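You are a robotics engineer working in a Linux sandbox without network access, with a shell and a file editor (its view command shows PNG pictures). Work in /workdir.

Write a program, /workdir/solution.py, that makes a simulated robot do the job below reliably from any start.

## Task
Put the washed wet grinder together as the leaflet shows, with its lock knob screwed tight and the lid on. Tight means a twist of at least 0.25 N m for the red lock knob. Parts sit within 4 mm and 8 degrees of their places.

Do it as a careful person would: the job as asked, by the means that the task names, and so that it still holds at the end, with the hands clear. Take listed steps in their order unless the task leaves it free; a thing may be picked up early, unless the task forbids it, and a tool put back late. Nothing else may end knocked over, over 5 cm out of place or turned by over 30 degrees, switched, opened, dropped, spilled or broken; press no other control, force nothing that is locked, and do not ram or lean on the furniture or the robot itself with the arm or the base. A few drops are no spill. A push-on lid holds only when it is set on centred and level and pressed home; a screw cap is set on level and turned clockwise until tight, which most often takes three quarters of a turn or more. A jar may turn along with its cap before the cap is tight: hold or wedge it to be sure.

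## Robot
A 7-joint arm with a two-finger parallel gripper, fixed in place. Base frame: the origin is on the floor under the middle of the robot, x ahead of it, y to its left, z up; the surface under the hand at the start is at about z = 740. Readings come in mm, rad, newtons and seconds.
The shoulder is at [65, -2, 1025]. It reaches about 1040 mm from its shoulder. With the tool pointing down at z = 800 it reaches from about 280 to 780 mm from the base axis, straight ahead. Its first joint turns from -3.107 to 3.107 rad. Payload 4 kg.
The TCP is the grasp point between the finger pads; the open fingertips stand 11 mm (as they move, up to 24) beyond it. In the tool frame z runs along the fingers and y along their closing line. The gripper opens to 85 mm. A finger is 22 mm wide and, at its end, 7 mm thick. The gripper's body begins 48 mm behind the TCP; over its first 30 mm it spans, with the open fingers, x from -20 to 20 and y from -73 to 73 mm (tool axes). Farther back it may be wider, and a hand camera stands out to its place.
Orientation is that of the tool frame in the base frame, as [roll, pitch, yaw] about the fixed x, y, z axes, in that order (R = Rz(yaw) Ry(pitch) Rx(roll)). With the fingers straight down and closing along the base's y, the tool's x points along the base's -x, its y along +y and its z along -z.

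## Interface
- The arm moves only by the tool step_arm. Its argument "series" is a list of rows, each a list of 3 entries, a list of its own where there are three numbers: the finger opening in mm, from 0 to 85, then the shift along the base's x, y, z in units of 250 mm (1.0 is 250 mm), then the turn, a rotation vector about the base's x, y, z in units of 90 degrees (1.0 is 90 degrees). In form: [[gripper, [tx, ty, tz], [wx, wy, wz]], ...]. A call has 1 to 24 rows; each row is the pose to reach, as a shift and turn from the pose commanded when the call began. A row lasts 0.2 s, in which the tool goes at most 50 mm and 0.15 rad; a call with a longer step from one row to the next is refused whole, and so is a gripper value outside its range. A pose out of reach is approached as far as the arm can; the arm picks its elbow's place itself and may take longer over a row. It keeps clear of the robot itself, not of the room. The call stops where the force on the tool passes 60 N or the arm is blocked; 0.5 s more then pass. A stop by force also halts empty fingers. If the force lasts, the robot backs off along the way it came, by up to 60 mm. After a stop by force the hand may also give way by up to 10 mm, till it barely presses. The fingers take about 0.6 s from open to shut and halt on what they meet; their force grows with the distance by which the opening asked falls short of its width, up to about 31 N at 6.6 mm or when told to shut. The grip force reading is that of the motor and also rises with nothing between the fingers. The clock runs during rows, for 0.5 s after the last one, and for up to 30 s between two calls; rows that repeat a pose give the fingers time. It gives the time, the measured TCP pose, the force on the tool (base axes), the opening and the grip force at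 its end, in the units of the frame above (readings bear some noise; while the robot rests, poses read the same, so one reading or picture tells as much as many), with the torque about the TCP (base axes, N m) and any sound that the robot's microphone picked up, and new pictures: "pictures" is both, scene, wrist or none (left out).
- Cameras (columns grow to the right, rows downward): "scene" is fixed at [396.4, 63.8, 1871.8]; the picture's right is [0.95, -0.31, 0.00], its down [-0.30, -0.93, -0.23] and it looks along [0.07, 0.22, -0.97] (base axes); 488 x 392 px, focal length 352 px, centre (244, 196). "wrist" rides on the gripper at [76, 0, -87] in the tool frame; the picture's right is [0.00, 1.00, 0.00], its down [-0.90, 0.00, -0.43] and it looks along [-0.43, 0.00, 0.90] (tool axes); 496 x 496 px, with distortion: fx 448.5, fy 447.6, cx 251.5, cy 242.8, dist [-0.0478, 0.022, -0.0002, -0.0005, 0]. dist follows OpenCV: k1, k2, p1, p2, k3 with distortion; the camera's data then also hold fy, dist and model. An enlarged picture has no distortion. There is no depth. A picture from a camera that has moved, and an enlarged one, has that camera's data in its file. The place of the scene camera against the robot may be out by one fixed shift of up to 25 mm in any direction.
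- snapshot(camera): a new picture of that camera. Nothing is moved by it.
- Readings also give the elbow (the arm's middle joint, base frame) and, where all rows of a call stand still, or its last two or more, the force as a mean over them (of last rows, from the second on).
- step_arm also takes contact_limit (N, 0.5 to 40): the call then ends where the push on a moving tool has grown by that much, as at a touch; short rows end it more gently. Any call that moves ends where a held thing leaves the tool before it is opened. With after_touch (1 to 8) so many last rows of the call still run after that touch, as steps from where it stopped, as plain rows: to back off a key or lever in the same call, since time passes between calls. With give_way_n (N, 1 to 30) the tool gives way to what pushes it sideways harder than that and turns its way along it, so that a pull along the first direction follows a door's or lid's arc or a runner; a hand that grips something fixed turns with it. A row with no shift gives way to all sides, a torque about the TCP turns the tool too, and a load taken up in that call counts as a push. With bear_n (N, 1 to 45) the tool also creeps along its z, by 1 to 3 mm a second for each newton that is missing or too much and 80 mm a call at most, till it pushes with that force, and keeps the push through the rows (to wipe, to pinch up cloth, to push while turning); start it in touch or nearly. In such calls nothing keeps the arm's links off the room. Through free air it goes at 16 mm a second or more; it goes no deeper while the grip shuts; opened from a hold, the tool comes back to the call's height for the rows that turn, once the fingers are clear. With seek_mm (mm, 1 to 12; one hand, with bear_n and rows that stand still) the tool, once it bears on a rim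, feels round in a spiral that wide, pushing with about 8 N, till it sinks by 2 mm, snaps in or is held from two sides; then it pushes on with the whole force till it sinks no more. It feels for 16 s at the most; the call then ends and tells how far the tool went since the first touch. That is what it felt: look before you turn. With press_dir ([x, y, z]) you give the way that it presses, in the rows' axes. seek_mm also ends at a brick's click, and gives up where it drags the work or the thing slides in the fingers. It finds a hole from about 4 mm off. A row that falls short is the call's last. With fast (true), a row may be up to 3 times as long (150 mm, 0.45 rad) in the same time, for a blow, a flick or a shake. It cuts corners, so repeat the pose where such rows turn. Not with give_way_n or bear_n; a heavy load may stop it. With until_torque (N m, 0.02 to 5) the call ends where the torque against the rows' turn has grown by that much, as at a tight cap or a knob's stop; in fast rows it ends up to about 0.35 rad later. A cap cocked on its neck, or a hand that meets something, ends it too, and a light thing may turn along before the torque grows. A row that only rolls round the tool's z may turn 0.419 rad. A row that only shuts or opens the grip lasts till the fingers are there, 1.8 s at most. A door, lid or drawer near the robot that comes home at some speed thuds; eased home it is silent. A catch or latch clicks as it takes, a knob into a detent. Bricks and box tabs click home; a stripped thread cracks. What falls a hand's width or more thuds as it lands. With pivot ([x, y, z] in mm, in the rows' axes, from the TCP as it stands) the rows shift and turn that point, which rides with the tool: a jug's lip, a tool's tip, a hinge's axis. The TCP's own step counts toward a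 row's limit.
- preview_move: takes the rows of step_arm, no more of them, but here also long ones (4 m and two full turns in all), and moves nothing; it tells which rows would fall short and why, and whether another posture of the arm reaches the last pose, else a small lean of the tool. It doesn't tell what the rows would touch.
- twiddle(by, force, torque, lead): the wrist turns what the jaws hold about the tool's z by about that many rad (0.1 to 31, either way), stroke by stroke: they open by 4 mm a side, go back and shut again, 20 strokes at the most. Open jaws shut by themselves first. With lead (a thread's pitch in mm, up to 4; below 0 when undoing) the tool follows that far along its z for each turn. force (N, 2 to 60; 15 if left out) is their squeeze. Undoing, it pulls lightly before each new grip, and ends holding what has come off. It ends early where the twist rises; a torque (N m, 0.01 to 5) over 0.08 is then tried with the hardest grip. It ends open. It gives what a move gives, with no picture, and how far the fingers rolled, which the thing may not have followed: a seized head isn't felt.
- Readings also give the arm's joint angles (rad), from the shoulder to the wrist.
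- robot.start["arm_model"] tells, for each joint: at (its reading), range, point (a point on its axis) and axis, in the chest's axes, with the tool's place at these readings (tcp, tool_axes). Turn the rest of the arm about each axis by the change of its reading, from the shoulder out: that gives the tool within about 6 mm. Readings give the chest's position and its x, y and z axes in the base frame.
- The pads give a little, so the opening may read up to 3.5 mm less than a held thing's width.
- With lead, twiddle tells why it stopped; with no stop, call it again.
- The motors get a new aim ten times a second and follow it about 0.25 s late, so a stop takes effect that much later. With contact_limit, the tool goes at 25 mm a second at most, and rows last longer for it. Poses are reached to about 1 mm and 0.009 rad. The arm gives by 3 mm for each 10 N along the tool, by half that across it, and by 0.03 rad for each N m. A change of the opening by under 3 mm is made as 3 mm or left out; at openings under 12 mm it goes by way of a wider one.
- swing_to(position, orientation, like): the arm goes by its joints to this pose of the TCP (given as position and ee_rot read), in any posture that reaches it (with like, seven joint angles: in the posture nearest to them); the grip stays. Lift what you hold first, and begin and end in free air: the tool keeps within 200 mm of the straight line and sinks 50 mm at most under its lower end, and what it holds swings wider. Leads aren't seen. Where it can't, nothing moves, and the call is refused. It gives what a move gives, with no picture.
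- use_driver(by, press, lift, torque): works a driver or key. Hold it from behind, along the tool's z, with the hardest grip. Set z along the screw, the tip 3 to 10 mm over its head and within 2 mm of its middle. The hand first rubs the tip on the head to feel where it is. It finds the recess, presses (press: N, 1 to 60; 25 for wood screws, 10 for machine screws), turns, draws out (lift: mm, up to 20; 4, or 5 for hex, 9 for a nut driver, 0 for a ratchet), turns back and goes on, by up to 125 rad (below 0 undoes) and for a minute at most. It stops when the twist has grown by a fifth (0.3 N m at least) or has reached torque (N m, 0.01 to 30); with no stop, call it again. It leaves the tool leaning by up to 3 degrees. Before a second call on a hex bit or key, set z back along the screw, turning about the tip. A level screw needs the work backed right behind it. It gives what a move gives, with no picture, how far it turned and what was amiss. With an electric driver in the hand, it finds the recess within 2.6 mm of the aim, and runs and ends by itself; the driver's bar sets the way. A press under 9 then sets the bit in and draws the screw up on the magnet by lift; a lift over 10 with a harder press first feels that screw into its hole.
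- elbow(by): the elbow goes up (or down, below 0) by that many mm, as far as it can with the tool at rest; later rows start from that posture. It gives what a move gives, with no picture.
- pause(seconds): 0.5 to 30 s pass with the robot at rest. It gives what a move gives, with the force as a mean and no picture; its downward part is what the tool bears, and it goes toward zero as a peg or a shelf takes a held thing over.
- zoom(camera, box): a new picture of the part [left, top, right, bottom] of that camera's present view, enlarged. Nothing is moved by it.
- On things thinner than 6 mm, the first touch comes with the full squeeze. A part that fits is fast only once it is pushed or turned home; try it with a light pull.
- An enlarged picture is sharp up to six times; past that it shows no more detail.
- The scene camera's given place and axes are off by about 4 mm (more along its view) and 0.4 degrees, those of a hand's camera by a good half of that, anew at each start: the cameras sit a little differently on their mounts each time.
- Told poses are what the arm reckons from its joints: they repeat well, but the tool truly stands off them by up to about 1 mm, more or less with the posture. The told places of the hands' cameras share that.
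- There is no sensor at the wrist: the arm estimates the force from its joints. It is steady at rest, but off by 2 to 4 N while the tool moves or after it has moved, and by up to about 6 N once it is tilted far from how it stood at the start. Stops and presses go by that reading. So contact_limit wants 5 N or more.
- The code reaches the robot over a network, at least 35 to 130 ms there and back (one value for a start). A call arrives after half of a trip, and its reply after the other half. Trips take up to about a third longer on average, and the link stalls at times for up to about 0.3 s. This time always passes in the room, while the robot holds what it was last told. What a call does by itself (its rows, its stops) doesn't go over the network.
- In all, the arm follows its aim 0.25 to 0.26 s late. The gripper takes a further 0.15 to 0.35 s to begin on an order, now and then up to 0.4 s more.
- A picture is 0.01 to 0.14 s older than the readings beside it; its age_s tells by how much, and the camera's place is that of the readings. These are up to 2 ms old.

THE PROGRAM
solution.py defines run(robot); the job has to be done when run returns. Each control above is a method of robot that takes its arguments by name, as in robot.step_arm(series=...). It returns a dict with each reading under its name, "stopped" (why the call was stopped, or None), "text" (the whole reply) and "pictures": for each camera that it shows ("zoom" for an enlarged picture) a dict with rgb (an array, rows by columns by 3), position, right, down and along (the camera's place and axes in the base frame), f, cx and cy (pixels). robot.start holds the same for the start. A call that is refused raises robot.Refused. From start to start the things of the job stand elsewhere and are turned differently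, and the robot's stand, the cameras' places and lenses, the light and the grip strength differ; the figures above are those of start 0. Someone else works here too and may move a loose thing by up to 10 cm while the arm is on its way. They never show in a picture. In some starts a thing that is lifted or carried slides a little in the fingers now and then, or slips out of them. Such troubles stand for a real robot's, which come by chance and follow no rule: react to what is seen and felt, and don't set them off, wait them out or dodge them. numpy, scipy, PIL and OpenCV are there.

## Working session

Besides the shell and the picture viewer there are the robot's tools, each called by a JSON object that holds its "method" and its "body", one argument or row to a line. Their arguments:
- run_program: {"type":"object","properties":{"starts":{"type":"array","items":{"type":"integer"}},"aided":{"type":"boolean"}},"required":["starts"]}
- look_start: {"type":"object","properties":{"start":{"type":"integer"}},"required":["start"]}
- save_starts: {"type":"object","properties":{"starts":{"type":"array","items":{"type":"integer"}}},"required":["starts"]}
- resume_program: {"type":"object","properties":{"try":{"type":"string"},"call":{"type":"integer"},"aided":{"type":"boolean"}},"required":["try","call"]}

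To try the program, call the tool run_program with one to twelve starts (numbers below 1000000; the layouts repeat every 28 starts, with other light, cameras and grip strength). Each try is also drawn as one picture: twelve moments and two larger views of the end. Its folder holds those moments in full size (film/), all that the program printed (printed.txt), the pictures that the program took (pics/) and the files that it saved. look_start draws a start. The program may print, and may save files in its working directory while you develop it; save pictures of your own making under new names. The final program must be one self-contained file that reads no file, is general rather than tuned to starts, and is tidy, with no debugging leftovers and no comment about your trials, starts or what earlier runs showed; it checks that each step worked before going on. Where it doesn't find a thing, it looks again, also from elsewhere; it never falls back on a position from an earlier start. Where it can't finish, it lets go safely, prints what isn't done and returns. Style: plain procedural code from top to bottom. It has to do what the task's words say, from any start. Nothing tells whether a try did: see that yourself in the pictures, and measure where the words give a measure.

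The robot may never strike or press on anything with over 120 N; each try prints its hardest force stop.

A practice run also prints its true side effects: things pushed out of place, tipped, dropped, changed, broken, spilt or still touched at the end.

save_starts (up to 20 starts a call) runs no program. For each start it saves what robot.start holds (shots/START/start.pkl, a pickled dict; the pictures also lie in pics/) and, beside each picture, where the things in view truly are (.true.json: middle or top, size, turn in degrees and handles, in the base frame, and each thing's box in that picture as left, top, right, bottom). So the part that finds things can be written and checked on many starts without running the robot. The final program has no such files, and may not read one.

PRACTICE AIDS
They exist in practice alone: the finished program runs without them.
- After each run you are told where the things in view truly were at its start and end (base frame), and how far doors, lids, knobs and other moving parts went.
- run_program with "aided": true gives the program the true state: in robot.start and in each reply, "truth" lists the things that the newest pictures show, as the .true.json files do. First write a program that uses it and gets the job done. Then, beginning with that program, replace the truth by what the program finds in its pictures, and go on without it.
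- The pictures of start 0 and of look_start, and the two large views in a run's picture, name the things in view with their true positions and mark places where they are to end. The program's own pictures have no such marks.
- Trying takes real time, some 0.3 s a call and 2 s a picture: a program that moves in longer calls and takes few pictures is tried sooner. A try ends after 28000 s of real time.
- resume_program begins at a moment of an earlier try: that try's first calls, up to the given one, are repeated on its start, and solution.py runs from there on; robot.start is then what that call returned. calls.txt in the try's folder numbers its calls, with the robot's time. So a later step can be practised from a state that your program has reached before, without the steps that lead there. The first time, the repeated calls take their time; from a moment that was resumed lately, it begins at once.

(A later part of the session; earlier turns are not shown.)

```bash
cd /workdir && cat src/i_mount.py
```

```text
# ---------------------------------------------------------------- mounting parts

def on_shaft(world, height):
    return apply(world["base"], height * EZ)


def across(world):
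    """The yaw that points across the base, away from the robot."""
    base = world["base"]
    return min(yaw_of(base) + np.array([90, -90]), key=lambda y: abs(wrap(y - azimuth(base[:3, 3]))))


def sight_shaft(arm, world, yaw, ahead, aside):
    """Finds the shaft's tip with the hand in the attitude that it will work in, from `ahead` mm short of it and both sides.

    The bare base is the best background; once the drum is on, the pictures only fine-tune what is known.
    """
    tip = on_shaft(world, TIP)
    facing = toward(lean_and_yaw(holding_at(arm, tip, yaw))[1])
    carry(arm, tip - ahead * facing + 15 * EZ, yaw)
    views = from_both_sides(arm, aside, lambda: close_view(arm, tip - 10 * EZ, 20))
    for span in (1.5,) if world["mounted"] else (4, 10):
        found, share = fit(shaft_shape(), world["base"], views, [span, span, 0.7, 0, 0, 0], [span, span, 0, 0, 0, 0], 0.8)
        log("  shaft", _n[0] - 2, apply(found, TIP * EZ), "share %.2f" % share)  #D
        if share > 0.55:
            world["base"] = found
            return
    if not world["mounted"]:
        raise Mishap("the shaft was not seen")


def line_up(arm, at, yaw):
    """Brings the held part upright to a place close by."""
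    goal = holding_at(arm, at, yaw)
    if np.linalg.norm(step_of(inv(goal) @ tool_pose(arm))[3:]) > 1.0:
        move(arm, goal, 15)
    slide(arm, at - load_pose(arm)[:3, 3], 15)


def pass_edge(arm, aim, edge, depth=4, tries=13):
    """Lowers the held part past an edge at that height; where it is caught, tries the places round the aim."""
    lower(arm, edge + 4, 5)
    off = (aim - load_pose(arm)[:3, 3]) * [1, 1, 0]
    places = sorted((np.array([x, y, 0]) for x in range(-7, 8) for y in range(-7, 8)), key=lambda p: np.linalg.norm(p - off))
    at = np.zeros(3)
    for place in places[:tries]:
        slide(arm, place - at, contact_limit=12)
        at = place
        if lower(arm, edge - depth, 1) or load_height(arm) < edge - depth + 1:
            return
        log("  CAUGHT %.0f" % edge, place[:2], off[:2], "z %.1f" % load_height(arm), arm["reading"]["wrist_force"])  #D
        slide(arm, max(2, edge + 2 - load_height(arm)) * EZ)
    raise Mishap("it would not go in")


def touch_down(arm, seat):
    """Lowers the held part till it rests, and gives how far over the seat's height that is."""
    if lower(arm, seat + 7, 5):
        lower(arm, seat - 3, 1)
    return load_height(arm) - seat


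def key_drum(arm, world):
    """Feels how high the drum's floor lies, and turns the drum by its hub till it has sunk over the coupling."""
    seat, arm["grip"] = seat_of(world, "drum"), HUB["width"]
    on_floor = pinch(HUB, seat, across(world) - 30, 19)
    travel(arm, shifted(on_floor, 75 * EZ))
    for _ in range(12):
        if slide(arm, on_floor[:3, 3] + 12 * EZ - tool_pose(arm)[:3, 3], 5, contact_limit=7):
            slide(arm, -18 * EZ, 1, contact_limit=7)
        high = tool_pose(arm)[2, 3] - on_floor[2, 3]
        log("  KEY %.1f" % high, arm["reading"]["wrist_force"]); tell(arm, "drum")  #D
        if high < -3.5:
            raise Mishap("its floor was not felt")
        if high < 2.5:
            slide(arm, (CLEAR_HEIGHT - tool_pose(arm)[2, 3]) * EZ)
            return
        slide(arm, 4 * EZ)
        grip(arm, 0)
        slide(arm, 8 * EZ, 2)
        move(arm, pose(seat[:3, 3], 7) @ pose(-seat[:3, 3]) @ tool_pose(arm))
        grip(arm, HUB["width"])
    raise Unfinished("the drum would not sink onto the coupling")


def enter_bore(arm, world, yaw):
    """Lowers the tilted drum over the shaft's tip and rights it on the way, as the shaft begins to steady it."""
    for aside in [0 * EX] + [radius * toward(angle) for radius in (3, 6) for angle in range(0, 360, 90)]:
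        way = []
        for depth in range(-12, 57, 4):
            arm["load"]["hang"] = tilt = np.interp(depth, [4, 30, 56], [15, 8, 1])
            lead = np.clip(depth, 10, 32) / 2 * np.tan(np.radians(tilt)) * toward(yaw)
            way.append(holding_at(arm, on_shaft(world, TIP - depth) + aside * (depth < 24) - lead, yaw))
        move(arm, way[0], 10)
        if follow(arm, way, contact_limit=13) or load_height(arm) < on_shaft(world, TIP - 20)[2]:
            arm["load"]["hang"] = 0
            return line_up(arm, on_shaft(world, TIP - 57), yaw)
        log("  CAUGHT tip", aside[:2], "z %.1f" % load_height(arm), arm["reading"]["wrist_force"]); tell(arm, "drum")  #D
    raise Mishap("it would not go over the shaft")


def set_drum(arm, world):
    origin = arm["load"]["origin"]
    yaw = tipping(world["base"])
    yaw += wrap(yaw_of(world["base"]) - yaw_of(origin) + tipping(origin) - yaw, 60)
    if arm["load"]["hang"] < 15:
        slide(arm, (on_shaft(world, TIP + 30)[2] - load_height(arm)) * EZ, 8)
    arm["load"]["hang"] = 28
    carry(arm, on_shaft(world, TIP + 60), yaw)
    arm["load"]["hang"] = 14
    move(arm, holding_at(arm, on_shaft(world, TIP + 35), yaw), 6)
    check_drum(arm)
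    show(arm, " over %s %.1f" % (apply(load_pose(arm), 49.5 * EZ), tilt_of(load_pose(arm)))); tell(arm, "drum")  #D
    enter_bore(arm, world, yaw)
    show(arm, " in %s %.1f" % (apply(load_pose(arm), 49.5 * EZ), tilt_of(load_pose(arm)))); tell(arm, "drum")  #D
    pass_edge(arm, on_shaft(world, 0), on_shaft(world, 142)[2], 12)
    touch_down(arm, on_shaft(world, SEATS["drum"] + MOUTH)[2])
    tell(arm, "drum")  #D
    release(arm, 90)


def thread(arm, world, name):
    """Threads the held part onto the shaft, lowers it as far as it goes and lets go of it."""
    part = PARTS[name]
    yaw = yaw_for(arm, across(world) - (90 if name == "sleeve" else 0))
    if name in ("coupling", "cradle"):
        yaw += wrap(yaw_of(world["base"]) - yaw, part["period"])
    sight_shaft(arm, world, yaw, *((22, 55) if name == "cradle" else (part["radius"] + 16, 28)))
    check_load(arm)
    line_up(arm, on_shaft(world, TIP + 8), yaw)
    for edge in dict(coupling=[TIP, 142], washer=[TIP, 142], cradle=[TIP, 176]).get(name, [TIP]):
        pass_edge(arm, on_shaft(world, 0), on_shaft(world, edge)[2], 3 if name == "knob" else 4)
    if name == "coupling":
        lower(arm, on_shaft(world, TIP - 127)[2], 4)
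    else:
        touch_down(arm, on_shaft(world, SEATS[name])[2])
    release(arm, max(30, on_shaft(world, TIP + 45)[2] - tool_pose(arm)[2, 3]))


def screw_knob(arm, world):
    """Screws the knob down from the shaft's tip till a second try at the full torque hardly turns it."""
    turned, firm = 0.0, False
    arm["grip"] = 66
    tell(arm, "knob")  #D
    for _ in range(8):
        height = SEATS["knob"] - min(THREAD, turned * PITCH / (2 * np.pi))
        grasp = pinch(PARTS["knob"], pose(on_shaft(world, height)), across(world) + 60, 0)
        move(arm, shifted(grasp, max(0, tool_pose(arm)[2, 3] - grasp[2, 3]) * EZ))
        slide(arm, grasp[:3, 3] - tool_pose(arm)[:3, 3], 4, contact_limit=8)
        reading = arm["reading"] = arm["robot"].twiddle(by=31, force=15, torque=KNOB_TORQUE, lead=PITCH)
        show(arm, " twiddle")  #D
        rolled = abs(reading.get("fingers rolled", 0))
        turned += rolled
        was_firm, firm = firm, "torque asked" in (reading["stopped"] or "")
        if was_firm and firm and rolled < 0.8:
            slide(arm, 45 * EZ)
            if turned < 20:
                raise Unfinished("the knob jammed before it was down")
            return
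    raise Unfinished("the knob did not get tight")


def sight_cradle(arm, world, point, radius, turn):
    T = world["cradle"]
    view = close_view(arm, apply(T, point), radius)
    view["hiders"] += [placed(S, solid) for name, S in world["mounted"] if name in ("stone", "wiper")
                       for solid in PARTS[name]["form"]["solids"]]
    found, share = measure(PARTS["cradle"], T, [view], 1.5, 0.5, 0.5, turn)
    if share > 0.4:
        world["cradle"] = found


def place_in_cradle(world, name):
    """Where the next stone or wiper belongs, in the cradle's frame."""
    second = is_second(world, name)
    if name == "stone":
        return pose(yaw=180 * second) @ pose((53.5, 0, 10))
    far = 90 * np.sign(wrap(across(world) - yaw_of(world["cradle"])))
    return pose(yaw=far + 180 * second) @ pose((58.4, 0, 13.5))


def set_stone(arm, world):
    seat = world["cradle"] @ place_in_cradle(world, "stone")
    at, yaw = seat[:3, 3], yaw_of(seat)
    carry(arm, at + 115 * EZ, yaw)
    check_load(arm)
    line_up(arm, at + 100 * EZ, yaw)
    pass_edge(arm, at, at[2] + 48, 12)
    pass_edge(arm, at, at[2] + 19, 7)
    lower(arm, at[2] + 9, 1)
    release(arm, 115)


def set_wiper(arm, world):
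    socket = place_in_cradle(world, "wiper")
    seat = world["cradle"] @ socket
    carry(arm, apply(seat, (-5, 12, 108)), yaw_of(seat))
    check_load(arm)
    if not move(arm, holding_at(arm, apply(seat, (-5, 12, 50)), yaw_of(seat)), 10, contact_limit=8):
        raise Mishap("something is in the way")
    sight_cradle(arm, world, socket[:3, 3], 45, 3)
    seat = world["cradle"] @ socket
    line_up(arm, seat[:3, 3] + 46 * EZ, yaw_of(seat))
    pass_edge(arm, seat[:3, 3], seat[2, 3] + 24, 18)
    touch_down(arm, seat[2, 3])
    release(arm, 100)


def set_lid(arm, world):
    """Tucks one side of the lid's lip into the drum, which then guides it, levels the lid and presses it home."""
    seat, facing = on_shaft(world, SEATS["lid"]), azimuth(world["base"][:3, 3])
    yaw = yaw_for(arm, facing)
    carry(arm, seat + 55 * EZ, yaw)
    check_load(arm)
    way = [pose(seat + up * EZ + aside * toward(facing + 90), facing, 0, tilt) @ holding_at(arm, (0, 0, 0), yaw - facing)
           for up, aside, tilt in ((30, 4, 4), (9.5, 4, 4), (8.5, 0, 4), (4.5, 0, 2), (2, 0, 0))]
    move(arm, way[0], 10)
    follow(arm, [T for a, b in zip(way, way[1:]) for T in path(a, b, 2, 1)], contact_limit=12)
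    show(arm, " tucked %.1f" % load_height(arm)); tell(arm, "lid")  #D
    line_up(arm, np.r_[seat[:2], load_height(arm)], yaw)
    touch_down(arm, seat[2])
    slide(arm, -4 * EZ, 1, contact_limit=10)
    release(arm, 50)


def seat_of(world, name):
    if name in SEATS:
        return world["base"] @ pose(SEATS[name] * EZ)
    return world["cradle"] @ place_in_cradle(world, name)


def sight_seat(arm, world, name):
    """Looks at the part's seat from both sides of the hand's place. Gives the part's pose there, or None."""
    part, seat = PARTS[name], seat_of(world, name)
    arm["grip"] = 85
    views = from_both_sides(arm, 45, lambda: part_view(arm, part, seat))
    if name == "knob":
        seat = pose(seat[:3, 3], yaw_of(arm["left"]))
    T, share = measure(part, seat, views, 2, 2, 3, 6)
    other, other_share = measure(part, seat, views, 5, 14, 5, 6)
    if other_share > share + 0.12:
        T, share = other, other_share
    log("CHECK", name, "share %.2f" % share, np.round(step_of(inv(seat) @ T), 1), "colour %.2f" % colour_share(part, T, views))  #D
    return T if share > part["plain"] and colour_share(part, T, views) > 0.25 else None


def sits_right(world, name, T):
    """Whether T is the part's place, judged where the part is seen. The drum may yet have to sink over the coupling."""
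    if T is None:
        return False
    seen = PARTS[name]["level"] * EZ
    off = apply(T, seen) - apply(seat_of(world, name), seen)
    log("  off", off, "%.1f" % tilt_of(T))  #D
    return np.hypot(*off[:2]) < (3.2 if name == "lid" else 4.5) and abs(off[2]) < (10 if name == "drum" else 4.5) and tilt_of(T) < 8


def inspect(arm, world, name, from_here):
    """The part's pose at its seat, or None. Where it doesn't seem to sit right, a look from elsewhere decides."""
    T = sight_seat(arm, world, name) if from_here else None
    if not sits_right(world, name, T):
        middle = seat_of(world, name)[:3, 3] + PARTS[name]["level"] * EZ
        travel(arm, aimed_at(middle, across(world), 20, max(240, CLEAR_HEIGHT + 70 - middle[2])))
        again = sight_seat(arm, world, name)
        T = T if again is None else again
    return T
```

```bash
cd /workdir && cat src/b_shapes.py src/c_fit.py; cat dev/dbg.py; cat anom.sh lg.sh
```

```text
# ---------------------------------------------------------------- shapes

def circle(radius, z, n=48):
    a = np.linspace(0, 2 * np.pi, n + 1)
    return np.c_[radius * np.cos(a), radius * np.sin(a), np.full(n + 1, float(z))]


def rectangle(x0, x1, y0, y1, z):
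    return np.array([[x0, y0, z], [x1, y0, z], [x1, y1, z], [x0, y1, z], [x0, y0, z]], float)


def rounded(x0, x1, y0, y1, radius, z):
    arc = circle(radius, z, 24)
    centres = [(x1 - radius, y1 - radius), (x0 + radius, y1 - radius),
               (x0 + radius, y0 + radius), (x1 - radius, y0 + radius)]
    line = np.vstack([arc[6 * k:6 * k + 7] + [x, y, 0] for k, (x, y) in enumerate(centres)])
    return np.vstack([line, line[:1]])


def prism(line, z0, z1):
    """The convex solid over a closed anticlockwise line, as rows [n, d] with n.p <= d inside."""
    along = np.diff(line[:, :2], axis=0)
    keep = np.linalg.norm(along, axis=1) > 1e-6
    n = np.c_[along[keep, 1], -along[keep, 0]] / np.linalg.norm(along[keep], axis=1)[:, None]
    sides = np.c_[n, np.zeros(len(n)), (n * line[:-1][keep, :2]).sum(1)]
    return np.vstack([sides, [[0, 0, 1, z1], [0, 0, -1, -z0]]])


def block(x0, x1, y0, y1, z0, z1):
    return prism(rectangle(x0, x1, y0, y1, 0), z0, z1)


def cylinder(radius, z0, z1):
    return prism(circle(radius, 0, 20), z0, z1)


def placed(T, solid):
    return solid * [1, 1, 1, -1] @ inv(T) * [1, 1, 1, -1]


def block_edges(x0, x1, y0, y1, z0, z1):
    low, high = rectangle(x0, x1, y0, y1, z0), rectangle(x0, x1, y0, y1, z1)
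    return [low, high] + [np.array([a, b]) for a, b in zip(low[:4], high[:4])]


def shape(lines, solids=(), rods=(), gap=1.5):
    """Points along the sharp edges, the solids that may hide them, and rods (end, end, radius)."""
    points, tangents = [], []
    for line in map(np.asarray, lines):
        way = np.r_[0, np.cumsum(np.linalg.norm(np.diff(line, axis=0), axis=1))]
        n = max(2, int(way[-1] / gap))
        s = (np.arange(n) + 0.5) * way[-1] / n
        at = lambda s: np.stack([np.interp(s, way, c) for c in line.T], 1)
        along = at(s + gap / 3) - at(s - gap / 3)
        points.append(at(s))
        tangents.append(along / np.linalg.norm(along, axis=1)[:, None])
    return dict(points=np.vstack(points), tangents=np.vstack(tangents), solids=list(solids), rods=list(rods), gap=gap)


def placed_shape(T, form):
    return dict(form, points=apply(T, form["points"]), tangents=form["tangents"] @ T[:3, :3].T,
                solids=[placed(T, solid) for solid in form["solids"]],
                rods=[(apply(T, a), apply(T, b), radius) for a, b, radius in form["rods"]])


def fingertip(opening):
    """How far the fingertips stand beyond the TCP."""
    return np.sqrt(58.5 ** 2 - (opening / 2 - 5.5) ** 2) - 34.3


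def finger_solids(opening):
    h, tip = opening / 2, fingertip(opening)
    solids = [block(-21, 21, -75, 75, -100, -47)]
    for side in (pose(), pose(yaw=180)):
        solids += [placed(side, block(-12, 12, h - 0.6, h + 7.5, tip - 38.5, tip + 0.6)),
                   placed(side, block(-9, 9, h, h + 14, tip - 40, tip - 5)),
                   placed(side, block(-16, 16, h, h + 33, -60, tip - 36))]
    return solids


def finger_shape(opening):
    tip = fingertip(opening)
    lines = []
    for side in (-1, 1):
        y = side * (opening / 2 + np.array([0, 1.55, 6.55]))
        lines += [[(11, v, tip - 36), (11, v, tip - 6)] for v in y]
        lines += [[(11, y[0], tip - 37.5), (11, y[2], tip - 37.5)],
                  [(-11, y[0], tip - 20), (-11, y[0], tip - 6)],
                  [(-5.5, y[0], tip), (5.5, y[0], tip)],
                  [(10.3, y[0], tip - 2.45), (10.3, y[2], tip - 2.45)]]
    return shape(lines, gap=0.8)


def ring_shape(outer, inner, height):
    return shape([circle(outer, height), circle(inner, height), circle(outer, 0)],
                 [cylinder(outer, 0, height)], [(0 * EZ, height * EZ, outer)])


def spring_shape():
    wall = [placed(pose(yaw=yaw), block(6.4, 8.7, -2.4, 2.4, 0, 20.8)) for yaw in range(0, 360, 30)]
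    return shape([circle(8.9, 21), circle(7.1, 21)], wall, [(2 * EZ, 20 * EZ, 9.0)], 1.0)


def coupling_shape():
    hexagon = lambda flats, z: apply(pose(yaw=30), circle(flats / np.sqrt(3), z, 6))
    return shape([hexagon(49.6, 14.7), hexagon(50, 0.5), circle(9.0, 14.8)], [prism(hexagon(49.4, 0), 0, 14.7)], gap=2)


def drum_shape():
    """The drum from above: its hub and rim, and its granite floor."""
    return shape([circle(17.8, 44.8), circle(8.7, 45), circle(103.6, 125, 180), circle(108.6, 125, 180)], [cylinder(102, 24, 25)], gap=1.2)


def wall_shape(*edges):
    """The drum's round edges (radius, height) as seen from a grip on its rim. Its frame lies in the mouth of the bore."""
    return shape([circle(radius, z - MOUTH, 180) for radius, z in edges], [cylinder(106.5, 1 - MOUTH, 25 - MOUTH)])


def cradle_shape():
    lines = [rectangle(-17.7, 17.7, -17.7, 17.7, 34), rectangle(-6.2, 6.2, -5.2, 5.2, 34)]
    solids = [block(-17.7, 17.7, -17.7, 17.7, 0, 34)]
    for side in (pose(), pose(yaw=180)):
        own = [rectangle(-4.4, 4.4, 54, 62.8, 16), [(-12, 49, 16), (-12, 68.6, 16), (12, 68.6, 16), (12, 49, 16)]]
        for s in (-1, 1):
            own += [[(s * 13, 48.6, 16), (s * 84, 48.6, 16)], [(s * 28, 42.8, 16), (s * 78, 42.8, 16)]]
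            own += [[(x, s * 42, 17), (x, s * 15, 24), (x, s * 9, 24)] for x in (25.6, 80.4, 87.6)]
        lines += [apply(side, line) for line in own]
        solids += [placed(side, b) for b in (block(-85, 85, 42.8, 48.6, 0, 16), block(-12, 12, 48, 68.6, 0, 16),
                                             block(18, 25.6, -45, 45, 0, 16), block(18, 25.6, -15, 15, 0, 24),
                                             block(80.4, 87.6, -45, 45, 0, 16), block(80.4, 87.6, -15, 15, 0, 24))]
    return shape(lines, solids, gap=2.5)


def stone_shape():
    """Its frame lies in the middle of the axle, which runs along x."""
    lying = pose(pitch=90)
    lines = [apply(lying, circle(r, side * z)) for r, z in ((12, 25.2), (5, 34)) for side in (-1, 1)]
    rods = [(-21 * EX, 21 * EX, 40.0), (26 * EX, 33 * EX, 5.0), (-26 * EX, -33 * EX, 5.0)]
    return shape(lines, [placed(lying, cylinder(39.5, -25, 25))], rods, 1.5)


def wiper_shape():
    """Its frame lies where the peg leaves the head; the blade hangs on the side of +x."""
    head, blade = (-7.5, 41.5, -3.8, 3.8, 3, 27.7), (15.3, 41.5, -3, 3, -37.7, 3)
    return shape(block_edges(*head) + block_edges(*blade), [block(*head), block(*blade)], gap=2)


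def knob_shape():
    def star(z):
        line = circle(1, z, 96)
        line[:, :2] *= (21.7 - 1.3 * np.cos(6 * np.linspace(0, 2 * np.pi, 97)))[:, None]
        return line
    return shape([star(25), star(11.5)], [cylinder(21.7, 11.5, 25)])


def lid_shape():
    """The clear lid is known by its red handle."""
    return shape([circle(17.7, 77), circle(18, 67)], [cylinder(17.7, 67, 77)], [(68 * EZ, 76 * EZ, 18.0)])


def base_shape():
    """Its frame lies on the table under the shaft, with the motor's housing on the side of +x."""
    vents = [rectangle(143.5, 188.5, 13 * k - 1.9, 13 * k + 1.9, 165) for k in range(-4, 5)]
    top = rounded(-121, 217, -118.5, 118.5, 56, 85)
    return shape([top] + vents, [prism(top, 25, 85), prism(rounded(124, 208, -103, 103, 38, 0), 80, 165)], gap=7)


def shaft_shape():
    """The upper part of the shaft, in the base's frame."""
    return shape([circle(2.6, TIP), circle(3.9, TIP - 18)], [cylinder(3.9, 100, TIP - 2)],
                 [((TIP - 18) * EZ, (TIP - 2.5) * EZ, 3.85), ((TIP - 40) * EZ, (TIP - 19) * EZ, 4.0)], 0.7)


# ---------------------------------------------------------------- fitting shapes to pictures

def make_view(picture, correction=None, opening=None):
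    """A picture with its camera's pose; for the wrist camera also the pose of the tool."""
    camera = np.eye(4)
    axes = np.stack([picture[k] for k in ("right", "down", "along")], 1)
    camera[:3, :3] = Rotation.from_matrix(axes).as_matrix()
    camera[:3, 3] = picture["position"]
    rgb = picture["rgb"].astype(np.float32)
    view = dict(camera=camera, rgb=rgb, log=np.log(rgb + 14), hiders=[], cast=np.zeros(2),
                focal=np.array([picture["f"], picture.get("fy", picture["f"])]),
                centre=np.array([picture["cx"], picture["cy"]]) - 0.5,
                dist=picture.get("dist", np.zeros(5)))
    if correction is not None:
        view["tool"] = camera @ inv(CAMERA_IN_TOOL)
        view["camera"] = camera @ correction
        view["hiders"] = [placed(view["tool"], s) for s in finger_solids(opening)]
    return view


def project(view, points):
    local = apply(inv(view["camera"]), points)
    depth = np.maximum(local[..., 2], 1e-3)
    x, y = local[..., 0] / depth, local[..., 1] / depth
    k1, k2, p1, p2, k3 = view["dist"]
    r2 = np.minimum(x * x + y * y, 1.5)
    gain = 1 + r2 * (k1 + r2 * (k2 + r2 * k3))
    bent = np.stack([x * gain + 2 * p1 * x * y + p2 * (r2 + 2 * x * x),
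                     y * gain + 2 * p2 * x * y + p1 * (r2 + 2 * y * y)], -1)
    return bent * view["focal"] + view["centre"]


def in_picture(view, pixels, margin=2):
    h, w = view["rgb"].shape[:2]
    return ((pixels >= margin) & (pixels <= np.array([w, h]) - 1 - margin)).all(-1)


def sample(image, pixels):
    pixels = np.clip(pixels, -9, 9999).astype(np.float32)
    return cv2.remap(image, pixels[..., 0], pixels[..., 1], cv2.INTER_LINEAR, borderMode=cv2.BORDER_REPLICATE)


def inside(points, solids, margin):
    return np.any([(points @ solid[:, :3].T <= solid[:, 3] + margin).all(1) for solid in solids], 0)


def hidden(points, eye, solids):
    """Which of the points a solid hides from the eye."""
    out = np.zeros(len(points), bool)
    for solid in solids:
        room = solid[:, 3] - 0.12 - points @ solid[:, :3].T
        rate = (eye - points) @ solid[:, :3].T
        t = room / np.where(np.abs(rate) < 1e-9, 1e-9, rate)
        enter = np.maximum(np.where(rate < -1e-9, t, 0).max(1), 0)
        leave = np.minimum(np.where(rate >= -1e-9, t, 1).min(1), 1)
        out |= leave > enter
    return out


def outline(form, T, view):
    """The shape's edge points that the view shows, with their tangents, in the shape's frame."""
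    eye = apply(inv(T), view["camera"][:3, 3])
    points, tangents = [form["points"]], [form["tangents"]]
    for a, b, radius in form["rods"]:
        length = np.linalg.norm(b - a)
        axis = (b - a) / length
        out = eye - a - axis * ((eye - a) @ axis)
        far = np.linalg.norm(out)
        if far > 1.3 * radius:
            c = radius / far
            n = max(2, int(length / form["gap"]))
            line = a + np.outer((np.arange(n) + 0.5) / n, b - a)
            for side in (-1, 1):
                points.append(line + radius / far * (c * out + side * np.sqrt(1 - c * c) * np.cross(axis, out)))
                tangents.append(np.tile(axis, (n, 1)))
    points, tangents = np.vstack(points), np.vstack(tangents)
    world = apply(T, points)
    seen = in_picture(view, project(view, world), 4) & ~hidden(points, eye, form["solids"])
    seen &= ~hidden(world, view["camera"][:3, 3], view["hiders"])
    return points[seen], tangents[seen]


def edge_profiles(form, T, view, reach, blur):
    """For each visible edge point: how strong an edge the picture has at each distance across it."""
    points, tangents = outline(form, T, view)
    if len(points) < 6:
        return None
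    world = apply(T, points)
    pixels = project(view, world)
    along = project(view, apply(T, points + 0.1 * tangents)) - pixels
    along /= np.linalg.norm(along, axis=1)[:, None] + 1e-12
    across = along[:, ::-1] * [-1, 1]
    pixel = np.median(apply(inv(view["camera"]), world)[:, 2]) / view["focal"][0]
    blur = max(0.9, blur / pixel)
    n = int(reach / pixel + 3 * blur + 2)
    offsets = np.arange(-n, n + 1.0)
    line = pixels[:, None] + offsets[None, :, None] * across[:, None]
    spread = max(1.5, min(5.0, 0.5 * form["gap"] / pixel))
    profile = np.mean([sample(view["log"], line + s * spread * along[:, None]) for s in np.linspace(-1, 1, 5)], 0)
    x = np.arange(-int(3 * blur), int(3 * blur) + 1)
    kernel = x * np.exp(-0.5 * (x / blur) ** 2)
    contrast = np.linalg.norm(cv2.filter2D(profile, -1, (kernel / kernel[x > 0].sum())[None]), axis=2)
    contrast *= in_picture(view, line, 1)
    rates = [((project(view, apply(T @ nudge(0.01 * e), points)) - pixels) * across).sum(1) for e in np.eye(6)]
    return dict(contrast=contrast, offsets=offsets * pixel, rates=np.stack(rates, 1) * pixel / 0.01, pixel=pixel)


def nearest_edges(found, reach):
    """The distance to the most likely edge at each point, and a weight between 0 and 1."""
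    c, offsets = found["contrast"], found["offsets"]
    peak = (c[:, 1:-1] >= c[:, :-2]) & (c[:, 1:-1] > c[:, 2:])
    strength = c[:, 1:-1] ** 2 / (c[:, 1:-1] ** 2 + 0.1 ** 2) * peak
    liking = (strength + 0.4 * np.minimum(c[:, 1:-1], 1) * peak) * np.exp(-0.5 * (offsets[1:-1] / reach) ** 2)
    rows, k = np.arange(len(c)), liking.argmax(1)
    a, b, d = c[rows, k], c[rows, k + 1], c[rows, k + 2]
    fine = np.clip(0.5 * (a - d) / np.minimum(a - 2 * b + d, -1e-9), -0.5, 0.5)
    return offsets[k + 1] + fine * found["pixel"], strength[rows, k]


def best_step(form, T, views, spans):
    """Tries a grid of steps within the spans and gives the one that lays the most points on edges."""
    found = [edge_profiles(form, T, v, 1, 0.1) for v in views]
    if not any(found):
        return np.zeros(6)
    travel = np.asarray(spans) * np.sqrt(np.mean(np.vstack([f["rates"] for f in found if f]) ** 2, 0))
    coarse = 0.3
    while np.prod(2 * np.ceil(travel / coarse) + 1) > 6000:
        coarse *= 1.15
    axes = [np.linspace(-s, s, 2 * int(np.ceil(t / coarse)) + 1) for s, t in zip(spans, travel)]
    steps = np.stack(np.meshgrid(*axes), -1).reshape(-1, 6)
    total = np.zeros(len(steps))
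    for view in views:
        f = edge_profiles(form, T, view, 1.6 * np.linalg.norm(travel), 0.4 * coarse)
        if f:
            strength = f["contrast"] / (f["contrast"] + 0.15)
            k = np.round((steps @ f["rates"].T - f["offsets"][0]) / f["pixel"]).astype(int)
            total += strength[np.arange(len(strength)), np.clip(k, 0, strength.shape[1] - 1)].sum(1)
    return steps[np.argmax(total)]


def fit(form, T, views, doubt, spans=None, reach=1.2):
    """Moves the shape onto the pictures' edges; doubt says how unsure each of the six numbers of T is.

    Gives the pose and the share of the shape's visible edge that the pictures bear out.
    """
    start, share = T, 0.0
    if spans is not None:
        T = T @ nudge(best_step(form, T, views, spans))
    stiffness = np.diag(1 / np.maximum(doubt, 1e-3) ** 2)
    for width in reach * np.array([1, 0.7, 0.5, 0.35, 0.25, 0.25]):
        rates, errors, weights, widths = [], [], [], []
        for view in views:
            f = edge_profiles(form, T, view, 2.5 * width, 0.2 * width)
            if f:
                near = max(width, 1.2 * f["pixel"])
                error, weight = nearest_edges(f, near)
                rates.append(f["rates"])
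                errors.append(error)
                weights.append(weight)
                widths.append(np.full(len(error), near))
        if not rates:
            return T, 0.0
        rates, errors, weights, widths = np.vstack(rates), *map(np.concatenate, (errors, weights, widths))
        step, gone = np.zeros(6), step_of(inv(start) @ T)
        for _ in range(4):
            agree = weights / (1 + ((errors - rates @ step) / (0.7 * widths)) ** 2) ** 2
            weighted = rates.T * agree / (1.5 * widths) ** 2
            step = np.linalg.solve(weighted @ rates + stiffness, weighted @ errors - stiffness @ gone)
        T = T @ nudge(step)
        share = np.mean(weights * (np.abs(errors - rates @ step) < 1.2 * widths))
    return T, share


def best_of(fits):
    return max(fits, key=lambda found: found[1])


def calibrate(views, opening):
    """The correction to the wrist camera's told place that puts the fingers where they are seen, and the share of that fit."""
    tool, views = views[0]["tool"], [dict(view, hiders=[]) for view in views]
    seen, share = best_of(fit(finger_shape(opening), tool, views, [5, 5, 5, 0.1, 0.1, 0.1], [span, span, span, 0, 0, 0], 0.8)
                          for span in (5, 8, 11, 14))
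    return inv(CAMERA_IN_TOOL) @ inv(seen) @ tool @ CAMERA_IN_TOOL, share




import pickle
np.set_printoptions(precision=1,suppress=True,linewidth=200)
_n=[0]; _log=open('log.txt','a')
TN={'drum':'grinder drum'}
def log(*a):
    print(*a,file=_log); _log.flush()
def keep(name,view):
    v={k:x for k,x in view.items() if k!='log'}; v['rgb']=v['rgb'].astype(np.uint8); pickle.dump(v,open('v%03d.pkl'%_n[0],'wb')); _n[0]+=1; return view
def show(arm,tag=''):
    r=arm['reading']; log(tag,'t%.0f'%r['t'],r['position'],'F',r['wrist_force'],'g',r['grip_width'],r['finger_force'],'j3/7',np.degrees(r['joint angles'])[[2,6]].round(),(r['stopped'] or '')[:110].replace('the force on the tool changed by as much as was asked; the commanded pose now lies on the row\'s line, as far a','touch'),r.get('sound',''),r.get('fingers rolled',''))
MID=dict(coupling=7.4,washer=5,cradle=17,stone=0,sleeve=10,spring=10.7,collar=4.5,knob=12.5,lid=39)
def tell(arm,name,T=None):
    if 'truth' not in arm['robot'].start: return
    o=[]
    for cam in ('wrist','scene'):
        t=arm['robot'].snapshot(camera=cam).get('truth') or []
        for x in t['things'] if isinstance(t,dict) else t:
            s=(x['centre'],x['yaw'],x['tilt'])
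            if TN.get(name,name) in x['name'] and s not in o: o.append(s)
        if o: break
    if T is not None:
        c=apply(T,(17,0,-5) if name=='wiper' else MID[name]*EZ)
        if o:
            x=min(o,key=lambda s:np.linalg.norm(c-s[0])); log('  ERR',name,tool_pose(arm)[:3,:3].T@(c-x[0]),'tilt %.1f/%d'%(tilt_of(T),x[2]))
        return
    log('TRUE',name,*o)
#!/bin/bash
# anomalies per step
for d in runs/$1_start*; do echo -n "${d#runs/}: "; awk '/^==/{step=$2} /CAUGHT/{c[step" "$2]++} /SLID|MOVED|SEARCH|MISHAP|ELBOW|STOP|MISS|UNFINISHED/{k=step" "$1; c[k]++} /^calibrate/{cal=cal" "substr($NF,1,4)} END{printf "cal%s;", cal; for(k in c) printf " %s x%d;", k, c[k]; print ""}' $d/log.txt; done
#!/bin/bash
sed 's/ M \[[^]]*\]//; s/J \[[^]]*\] //; s/stopped in row \([0-9]*\): the force on the tool changed.*/touch\1/; s/  */ /g; s/\(edge [0-9]*\)\.[0-9]*/\1/' "$@" | cut -c1-170
```

```bash
cd /workdir && grep -n -A14 "== knob" runs/034_start127/log.txt | cut -c1-260 | head -40; grep twiddle runs/034_start127/log.txt | cut -c1-330
```

```text
188:== knob 574.2
189-  cand knob [848.9 175.4 744.1] 73 1.85 -0.02
190-  fit 81 [849.3 175.7 744.3] yaw 73.1 tilt 0.0 share 0.96 moved [ 0.4 -0.3  0.4  0.   0.  -0.2]
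191- shut t590 [843.4, 174.1, 777.0] F [-2.8, -1.9, 0.1] g 43.7 21.0 j3/7 [-6. -1.]   
192-  shaft 82 [411.9 491.5 979.3] share 0.52
193-  held 84 0.91 0.92 [ 0.6 -0.  -0.1  0.1  0.7  0.4]
194-  ERR knob [ 0.5 -0.5  0.1] tilt 0.4/0
195- low 975.6 t606 [407.0, 487.9, 1008.1] F [0.1, -1.4, 4.6] g 43.7 21.2 j3/7 [-13. -28.]   
196-  fit 86 [412.7 491.  975.4] yaw 97.3 tilt 0.3 share 0.71 moved [-0.5 -0.8  0.6  0.3  0.2  0.2]
197-  fit 86 [411.8 492.4 975.5] yaw 97.4 tilt 0.3 share 0.68 moved [ 1.  -0.1  0.7  0.3  0.1  0.2]
198-CHECK knob share 0.71 [-0.5 -0.8  0.6  0.3  0.2  0.2] colour 0.75
199-  off [ 1.  -0.3  0.6] 0.3
200-  off [ 1.  -0.3  0.6] 0.3
201-TRUE knob ([412.0, 491.0, 987.0], -23.0, 0)
202- twiddle t682 [412.3, 491.8, 1003.2] F [-1.8, -0.6, 1.8] g 64.8 0.0 j3/7 [  21. -159.]   16.232
 twiddle t682 [412.3, 491.8, 1003.2] F [-1.8, -0.6, 1.8] g 64.8 0.0 j3/7 [  21. -159.]   16.232
 twiddle t756 [412.1, 491.9, 1000.6] F [-2.3, -1.0, 1.1] g 64.4 0.1 j3/7 [  23. -158.]   16.232
 twiddle t806 [412.0, 492.2, 999.6] F [-1.3, -1.9, 1.4] g 64.4 0.0 j3/7 [-20.  35.] the twist at the wrist rose to the torque asked for  4.939
 twiddle t856 [411.3, 492.0, 999.6] F [-0.3, -0.3, 1.7] g 64.4 0.0 j3/7 [-32.  98.] the twist at the wrist rose to the torque asked for  4.8
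 twiddle t915 [412.2, 491.3, 998.8] F [-1.2, -1.2, 0.2] g 64.0 0.0 j3/7 [-30.  87.] the twist at the wrist rose to the torque asked for  4.904
 twiddle t950 [408.0, 523.5, 1015.6] F [-0.9, -0.5, 0.8] g 0.0 17.5 j3/7 [  13. -103.] the grip shut on nothing  2.985
 twiddle t973 [411.1, 490.7, 998.1] F [-0.7, -0.3, 1.8] g 64.4 0.1 j3/7 [-5. -8.] the twist at the wrist rose to the torque asked for  0.785
 twiddle t1010 [413.0, 491.9, 999.1] F [-0.9, -1.4, 2.0] g 64.4 0.1 j3/7 [ -1. -37.] the twist at the wrist rose to the torque asked for  4.224
```

```bash
cd /workdir && ls runs/034_start127 | head -20 | tr '\n' ' '; ls runs/034_start127 | grep -v pkl; cat runs/034_start127/printed.txt; grep -n twiddle runs/034_start127/calls.txt | cut -c1-400; for s in 121 123 124 125 126 128 129; do echo $s; grep twiddle runs/034_start$s/log.txt | cut -c1-200; done
```

```text
calls.txt film film.png log.txt pics printed.txt solution.py v000.pkl v001.pkl v002.pkl v003.pkl v004.pkl v005.pkl v006.pkl v007.pkl v008.pkl v009.pkl v010.pkl v011.pkl v012.pkl calls.txt
film
film.png
log.txt
pics
printed.txt
solution.py
Stopped: the knob did not get tight. Not done: knob, lid.
387:387 682.4 s twiddle
391:391 756.2 s twiddle
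395:395 805.8 s twiddle
398:398 855.7 s twiddle
401:401 915.1 s twiddle
404:404 949.6 s twiddle
408:408 973.0 s twiddle
410:410 1009.9 s twiddle
121
 twiddle t820 [337.9, 460.1, 1002.4] F [0.2, 0.5, 0.9] g 64.9 0.0 j3/7 [  14. -146.]   15.708
 twiddle t895 [337.0, 460.6, 999.5] F [0.9, -0.7, 0.7] g 64.9 0.1 j3/7 [  36. -175.]   16.406
 twiddle t916 [303.7, 460.9, 980.2] F [2.1, 0.3, 2.1] g 0.0 29.1 j3/7 [80. -8.] the grip shut on nothing  0.0
 twiddle t952 [337.9, 460.2, 997.9] F [2.4, -0.1, 1.7] g 63.6 0.1 j3/7 [ 59. -69.] the twist at the wrist rose to the torque asked for  6.021
 twiddle t968 [337.3, 461.6, 998.5] F [0.9, -0.6, 1.0] g 65.1 0.1 j3/7 [28. 39.] the twist at the wrist rose to the torque asked for  0.017
123
 twiddle t801 [382.9, 496.1, 1003.0] F [-0.7, -0.6, 0.7] g 64.7 0.1 j3/7 [  17. -153.]   16.406
 twiddle t876 [383.1, 496.0, 1000.1] F [0.2, -0.6, -0.2] g 65.3 0.1 j3/7 [  22. -160.]   16.581
 twiddle t914 [383.3, 496.0, 998.0] F [0.2, -0.8, 0.6] g 64.0 0.0 j3/7 [ -2. -53.] the twist at the wrist rose to the torque asked for  3.368
 twiddle t931 [383.0, 495.0, 999.8] F [1.0, -1.6, 0.2] g 64.5 0.0 j3/7 [-25.  46.] the twist at the wrist rose to the torque asked for  0.017
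124
 twiddle t728 [368.2, 391.7, 1001.7] F [0.3, 0.4, -0.9] g 64.8 0.1 j3/7 [  11. -144.]   15.882
 twiddle t804 [368.2, 391.3, 998.8] F [-0.2, -0.7, -0.4] g 64.8 0.0 j3/7 [  52. -175.]   16.755
 twiddle t825 [335.6, 386.6, 988.5] F [0.7, -0.4, -0.2] g 0.0 23.5 j3/7 [ 80. -13.] the grip shut on nothing  0.0
 twiddle t858 [368.8, 391.3, 997.8] F [-0.2, -0.6, -0.4] g 64.8 0.1 j3/7 [ 56. -27.] the twist at the wrist rose to the torque asked for  4.573
 twiddle t874 [368.4, 391.4, 999.3] F [-0.2, -0.2, -0.5] g 64.0 0.0 j3/7 [32. 50.] the twist at the wrist rose to the torque asked for  0.017
125
 twiddle t715 [360.6, 375.2, 1003.2] F [-0.2, -1.9, 0.4] g 64.8 0.1 j3/7 [  72. -175.]   17.104
 twiddle t780 [361.7, 375.5, 991.6] F [-0.7, -1.2, -0.1] g 64.3 0.0 j3/7 [  76. -175.]   12.217
 twiddle t801 [336.2, 376.3, 986.3] F [1.6, -3.5, 1.2] g 32.0 25.6 j3/7 [ 81. -16.] the grip shut on nothing  0.0
 twiddle t848 [362.2, 376.1, 999.3] F [0.9, -2.4, -0.5] g 64.0 0.1 j3/7 [ 47. -39.] the twist at the wrist rose to the torque asked for  7.889
 twiddle t864 [361.3, 376.1, 999.0] F [0.7, -1.8, -1.7] g 64.0 0.1 j3/7 [20. 55.] the twist at the wrist rose to the torque asked for  0.017
126
 twiddle t704 [373.8, 535.2, 1002.6] F [-0.7, -2.3, -0.3] g 64.8 0.1 j3/7 [  20. -156.]   16.232
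 twiddle t779 [373.5, 535.8, 1000.1] F [0.3, -0.3, 0.4] g 64.0 0.0 j3/7 [  21. -156.]   16.232
 twiddle t818 [373.2, 534.8, 1000.7] F [-0.8, -2.4, -0.1] g 64.0 0.0 j3/7 [-16.  20.] the twist at the wrist rose to the torque asked for  4.328
 twiddle t832 [373.3, 536.3, 999.4] F [-0.2, -1.8, -0.5] g 64.0 0.1 j3/7 [-19.  37.] the twist at the wrist rose to the torque asked for  0.017
128
 twiddle t700 [315.2, 521.1, 1003.7] F [0.5, -0.8, 1.0] g 64.7 0.0 j3/7 [  17. -156.]   16.057
 twiddle t774 [314.5, 521.7, 999.8] F [-0.5, -1.9, 3.0] g 64.5 0.0 j3/7 [  22. -163.]   16.232
 twiddle t824 [314.9, 521.6, 997.8] F [-0.8, -0.2, 1.4] g 64.7 0.1 j3/7 [-10. -31.] the twist at the wrist rose to the torque asked for  4.765
 twiddle t840 [314.9, 520.7, 999.3] F [-0.5, -0.3, 1.0] g 64.5 0.1 j3/7 [-23.  25.] the twist at the wrist rose to the torque asked for  0.017
129
 twiddle t752 [497.9, -28.8, 1002.3] F [-1.6, -0.5, 0.9] g 64.9 0.1 j3/7 [  26. -147.]   16.232
 twiddle t830 [498.4, -28.7, 999.9] F [-0.1, -1.0, 1.5] g 63.9 0.0 j3/7 [  85. -175.]   17.279
 twiddle t870 [498.2, -28.5, 997.4] F [-0.3, -2.5, 1.0] g 65.1 0.0 j3/7 [54.  5.] the twist at the wrist rose to the torque asked for  3.438
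 twiddle t886 [499.1, -28.0, 998.6] F [-0.8, -1.4, 2.9] g 63.9 0.1 j3/7 [36. 64.] the twist at the wrist rose to the torque asked for  0.017
```

```bash
cd /workdir && ls dev; cat dev/stop_drum.py; sed -n 380,412p runs/034_start127/calls.txt | tr '\n' ';'; grep -l "pickle.load" dev/*.py | tr '\n' ' '; cat dev/core.py
```

```text
cams.py
core.py
data.py
dbg.py
e1.py
e2.py
e3.py
e30.py
e31.py
e32.py
e33.py
e34.py
e35.py
e36.py
e37.py
e4.py
e5.py
ed.py
geo.py
hue.py
m1.py
m2.py
m3.py
m4.py
m5.py
m6.py
m7.py
p1.py
r1.py
r2.py
r3.py
r4.py
r5.py
r6.py
r7.py
r8.py
r9.py
stop_drum.py
t1.py
t10.py
t11.py
t12.py
t13.py
t14.py
t15.py
t16.py
t17.py
t18.py
t19.py
t2.py
t20.py
t3.py
t4.py
t5.py
t6.py
t7.py
t8.py
t9.py
v.py
xlib.py
ORDER=ORDER[:2]
380 610.6 s step_arm;381 610.7 s zoom;382 611.9 s step_arm;383 612.0 s zoom;384 612.4 s snapshot;385 615.5 s step_arm;386 617.7 s step_arm;387 682.4 s twiddle;388 687.8 s step_arm;389 690.8 s step_arm;390 691.5 s step_arm;391 756.2 s twiddle;392 761.6 s step_arm;393 764.6 s step_arm;394 765.3 s step_arm;395 805.8 s twiddle;396 807.1 s step_arm;397 807.9 s step_arm;398 855.7 s twiddle;399 858.7 s step_arm;400 859.5 s step_arm;401 915.1 s twiddle;402 917.7 s step_arm;403 918.4 s step_arm;404 949.6 s twiddle;405 955.0 s step_arm;406 955.9 s step_arm;407 957.5 s step_arm;408 973.0 s twiddle;409 975.4 s step_arm;410 1009.9 s twiddle;411 1011.4 s step_arm;412 1013.0 s step_arm;dev/cams.py dev/core.py dev/geo.py dev/t1.py dev/t4.py import pickle, sys, os, glob
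for _f in sorted(glob.glob('/workdir/src/[a-e]_*.py')): exec(compile(open(_f).read(),_f,'exec'))
np.set_printoptions(precision=2,suppress=True,linewidth=160)
from geo import load, hs, vs, out, bright, grid
def draw(view,items,g=0.7,crop=None,sc=1):
    im=cv2.resize(bright(view['rgb'],g),None,fx=sc,fy=sc,interpolation=cv2.INTER_CUBIC)
    for k,(form,T) in enumerate(items):
        p,_=outline(form,T,view)
        for u in project(view,apply(T,p)): cv2.circle(im,tuple(int(x) for x in np.round(((u+.5)*sc-.5)*8)),6,[(255,0,255),(0,255,255),(255,255,0)][k%3],-1,cv2.LINE_AA,3)
    return im
def orth(view,o,ex,ey,w,h,s,g=0.7,step=5):
    a,b=np.meshgrid((np.arange(int(w*s))+.5)/s-w/2,h/2-(np.arange(int(h*s))+.5)/s)
    X=np.array(o)+a[...,None]*np.array(ex)+b[...,None]*np.array(ey)
    return grid(bright(sample(view['rgb'],project(view,X)),g),s,step)
def lv(f):
    v=pickle.load(open(f+'.pkl','rb')); v['rgb']=v['rgb'].astype(np.float32); v['log']=np.log(v['rgb']+14); v.setdefault('cast',np.zeros(2)); return v
def rays(view,u):
    K=np.array([[view['focal'][0],0,view['centre'][0]],[0,view['focal'][1],view['centre'][1]],[0,0,1]])
    n=cv2.undistortPoints(np.atleast_2d(u).astype(float)[:,None],K,np.array(view['dist'],float))[:,0]
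    return np.c_[n,np.ones(len(n))]@view['camera'][:3,:3].T
def onz(view,u,z):
    d=rays(view,u); c=view['camera'][:3,3]; return c+d*((z-c[2])/d[:,2])[:,None]
```

```bash
cd /workdir && grep -A40 "== spring" runs/034_start120/log.txt | cut -c1-150 | head -24; echo; grep -A30 "== lid" runs/034_start128/log.txt | cut -c1-170 | head -48
```

```text
== spring 518.4
  cand spring [596.6  66.6 744.1] -0 1.77 -0.03
  fit 68 [597.3  66.6 744. ] yaw -0.0 tilt 0.0 share 0.88 moved [ 0.7  0.  -0.1 -0.  -0.  -0. ]
 shut t534 [593.4, 66.1, 773.7] F [0.4, -0.1, 0.6] g 18.2 23.4 j3/7 [-27. -31.]   
  shaft 69 [343.  358.9 979. ] share 0.80
  held 71 0.79 0.88 [  0.5   0.    3.3  -0.1 -22.2  -0.1]
SLID
  ERR spring [-6.8  0.8  2.8] tilt 22.2/1
 low 976.3 t549 [339.5, 354.9, 1008.6] F [0.4, 0.3, 1.8] g 18.2 24.1 j3/7 [-58. -21.] stopped in row 2: the force on the tool changed by as much as wa
  fit 73 [342.6 358.6 936.9] yaw -39.0 tilt 1.0 share 0.35 moved [-0.1 -0.5 -0.1  0.9  0.1 -0. ]
  fit 73 [341.6 353.  925.6] yaw -39.0 tilt 1.9 share 0.47 moved [  2.7  -5.5 -11.4  -0.9  -1.6   0. ]
CHECK spring share 0.47 [  2.7  -5.5 -11.4  -0.9  -1.6   0. ] colour 0.96
  off [ -1.5  -5.6 -11.4] 1.9
  fit 75 [341.4 358.  937. ] yaw -39.0 tilt 1.7 share 0.35 moved [-0.7 -1.7  0.   1.6  0.4  0. ]
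  fit 75 [338.4 355.4 927.3] yaw -39.0 tilt 2.0 share 0.47 moved [-1.4 -5.7 -9.7 -1.7  1.2  0. ]
CHECK spring share 0.35 [-0.7 -1.7  0.   1.6  0.4  0. ] colour 0.95
  off [ -1.5  -5.6 -11.4] 1.9
MISHAP it is not seen in its place t558 [367.1, 315.0, 1079.5] F [0.4, 1.5, 0.3] g 85.1 0.0 j3/7 [-64.  -5.]   
TRUE spring ([362.0, 395.0, 865.0], -80.0, 180)
  fit 77 [342.5 356.9 936.7] yaw -39.0 tilt 1.1 share 0.37 moved [ 0.9 -2.  -0.3  0.2  1.   0. ]
  fit 77 [340.3 354.5 929.8] yaw -39.0 tilt 0.3 share 0.49 moved [ 0.6 -5.2 -7.2  0.2 -0.2 -0. ]
CHECK spring share 0.49 [ 0.6 -5.2 -7.2  0.2 -0.2 -0. ] colour 0.95
  off [-2.8 -4.4 -7.2] 0.3
 shut t576 [337.0, 351.3, 961.9] F [0.2, -1.3, 6.3] g 8.0 23.8 j3/7 [-54. -26.]   

== lid 841.6
  cand lid [221.6 837.4 743.8] -0 2.09 -0.01
  fit 91 [221.7 838.8 744.1] yaw -0.0 tilt 0.1 share 0.99 moved [ 0.1  1.4  0.2 -0.1  0.  -0. ]
 shut t856 [221.1, 833.7, 831.5] F [-0.6, 1.7, 2.7] g 35.6 22.3 j3/7 [-14.  -5.]   
  held 92 0.90 0.99 [ 1.  -0.4  1.2  0.1 -6.6  0. ]
SLID
  ERR lid [-4.3 -1.  -1.8] tilt 6.7/0
 tucked 950.5 t870 [310.9, 517.2, 1038.3] F [0.3, 5.8, 3.5] g 35.6 21.9 j3/7 [-17.  -7.]   
TRUE lid ([315.0, 526.0, 991.0], -62.0, 4)
 low 949.3 t875 [310.4, 517.9, 1037.0] F [1.6, 3.8, 6.8] g 35.6 23.0 j3/7 [-16. -10.]   
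  fit 94 [313.6 522.8 946.6] yaw -48.3 tilt 2.0 share 0.65 moved [-1.3  0.8  0.8 -1.5 -1.3  0. ]
  fit 94 [314.8 526.9 948.5] yaw -48.3 tilt 1.1 share 0.87 moved [-3.6  4.4  2.7  1.1  0.2 -0. ]
CHECK lid share 0.87 [-3.6  4.4  2.7  1.1  0.2 -0. ] colour 0.89
  off [0.  4.5 2.7] 1.1
  fit 96 [313.5 522.2 947.5] yaw -48.3 tilt 2.6 share 0.71 moved [-0.9  0.4  1.7 -1.9 -1.6 -0. ]
  fit 96 [313.  527.3 949.3] yaw -48.3 tilt 1.3 share 0.92 moved [-5.   3.4  3.5  0.2  1.3  0. ]
CHECK lid share 0.92 [-5.   3.4  3.5  0.2  1.3  0. ] colour 0.91
  off [0.2 4.6 3.5] 1.3
MISHAP it is not seen in its place t889 [330.6, 477.5, 1148.9] F [-0.3, 0.7, 1.7] g 84.8 0.1 j3/7 [-11. -27.]   
TRUE lid ([315.0, 527.0, 988.0], -62.0, 3)
  fit 98 [313.2 522.3 944.9] yaw -48.3 tilt 2.3 share 0.62 moved [-1.1  0.2 -0.9 -1.9 -1.2  0. ]
  fit 98 [314.  523.1 947.6] yaw -48.3 tilt 2.1 share 0.78 moved [-1.2  1.4  1.8 -1.3 -1.6  0. ]
CHECK lid share 0.78 [-1.2  1.4  1.8 -1.3 -1.6  0. ] colour 0.89
  off [0.1 4.4 1.8] 2.1
 shut t908 [316.4, 530.5, 1032.7] F [0.1, 0.2, 1.9] g 35.9 22.9 j3/7 [-16.  -5.]   
STOP t914 [191.8, 681.5, 928.0] F [-2.0, -0.9, 0.9] g 0.0 12.7 j3/7 [-14.  -2.] stopped in row 18: the held thing left the tool; the commanded pose is now the measured on
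MISHAP it slipped out of the fingers t914 [191.8, 681.5, 928.0] F [-2.0, -0.9, 0.9] g 0.0 12.7 j3/7 [-14.  -2.] stopped in row 18: the held thing left the tool; the comma
TRUE lid ([194.0, 642.0, 845.0], 130.0, 95)
SEARCH lid [190.9 675.9 842.9]
UNFINISHED the lid was not found
```

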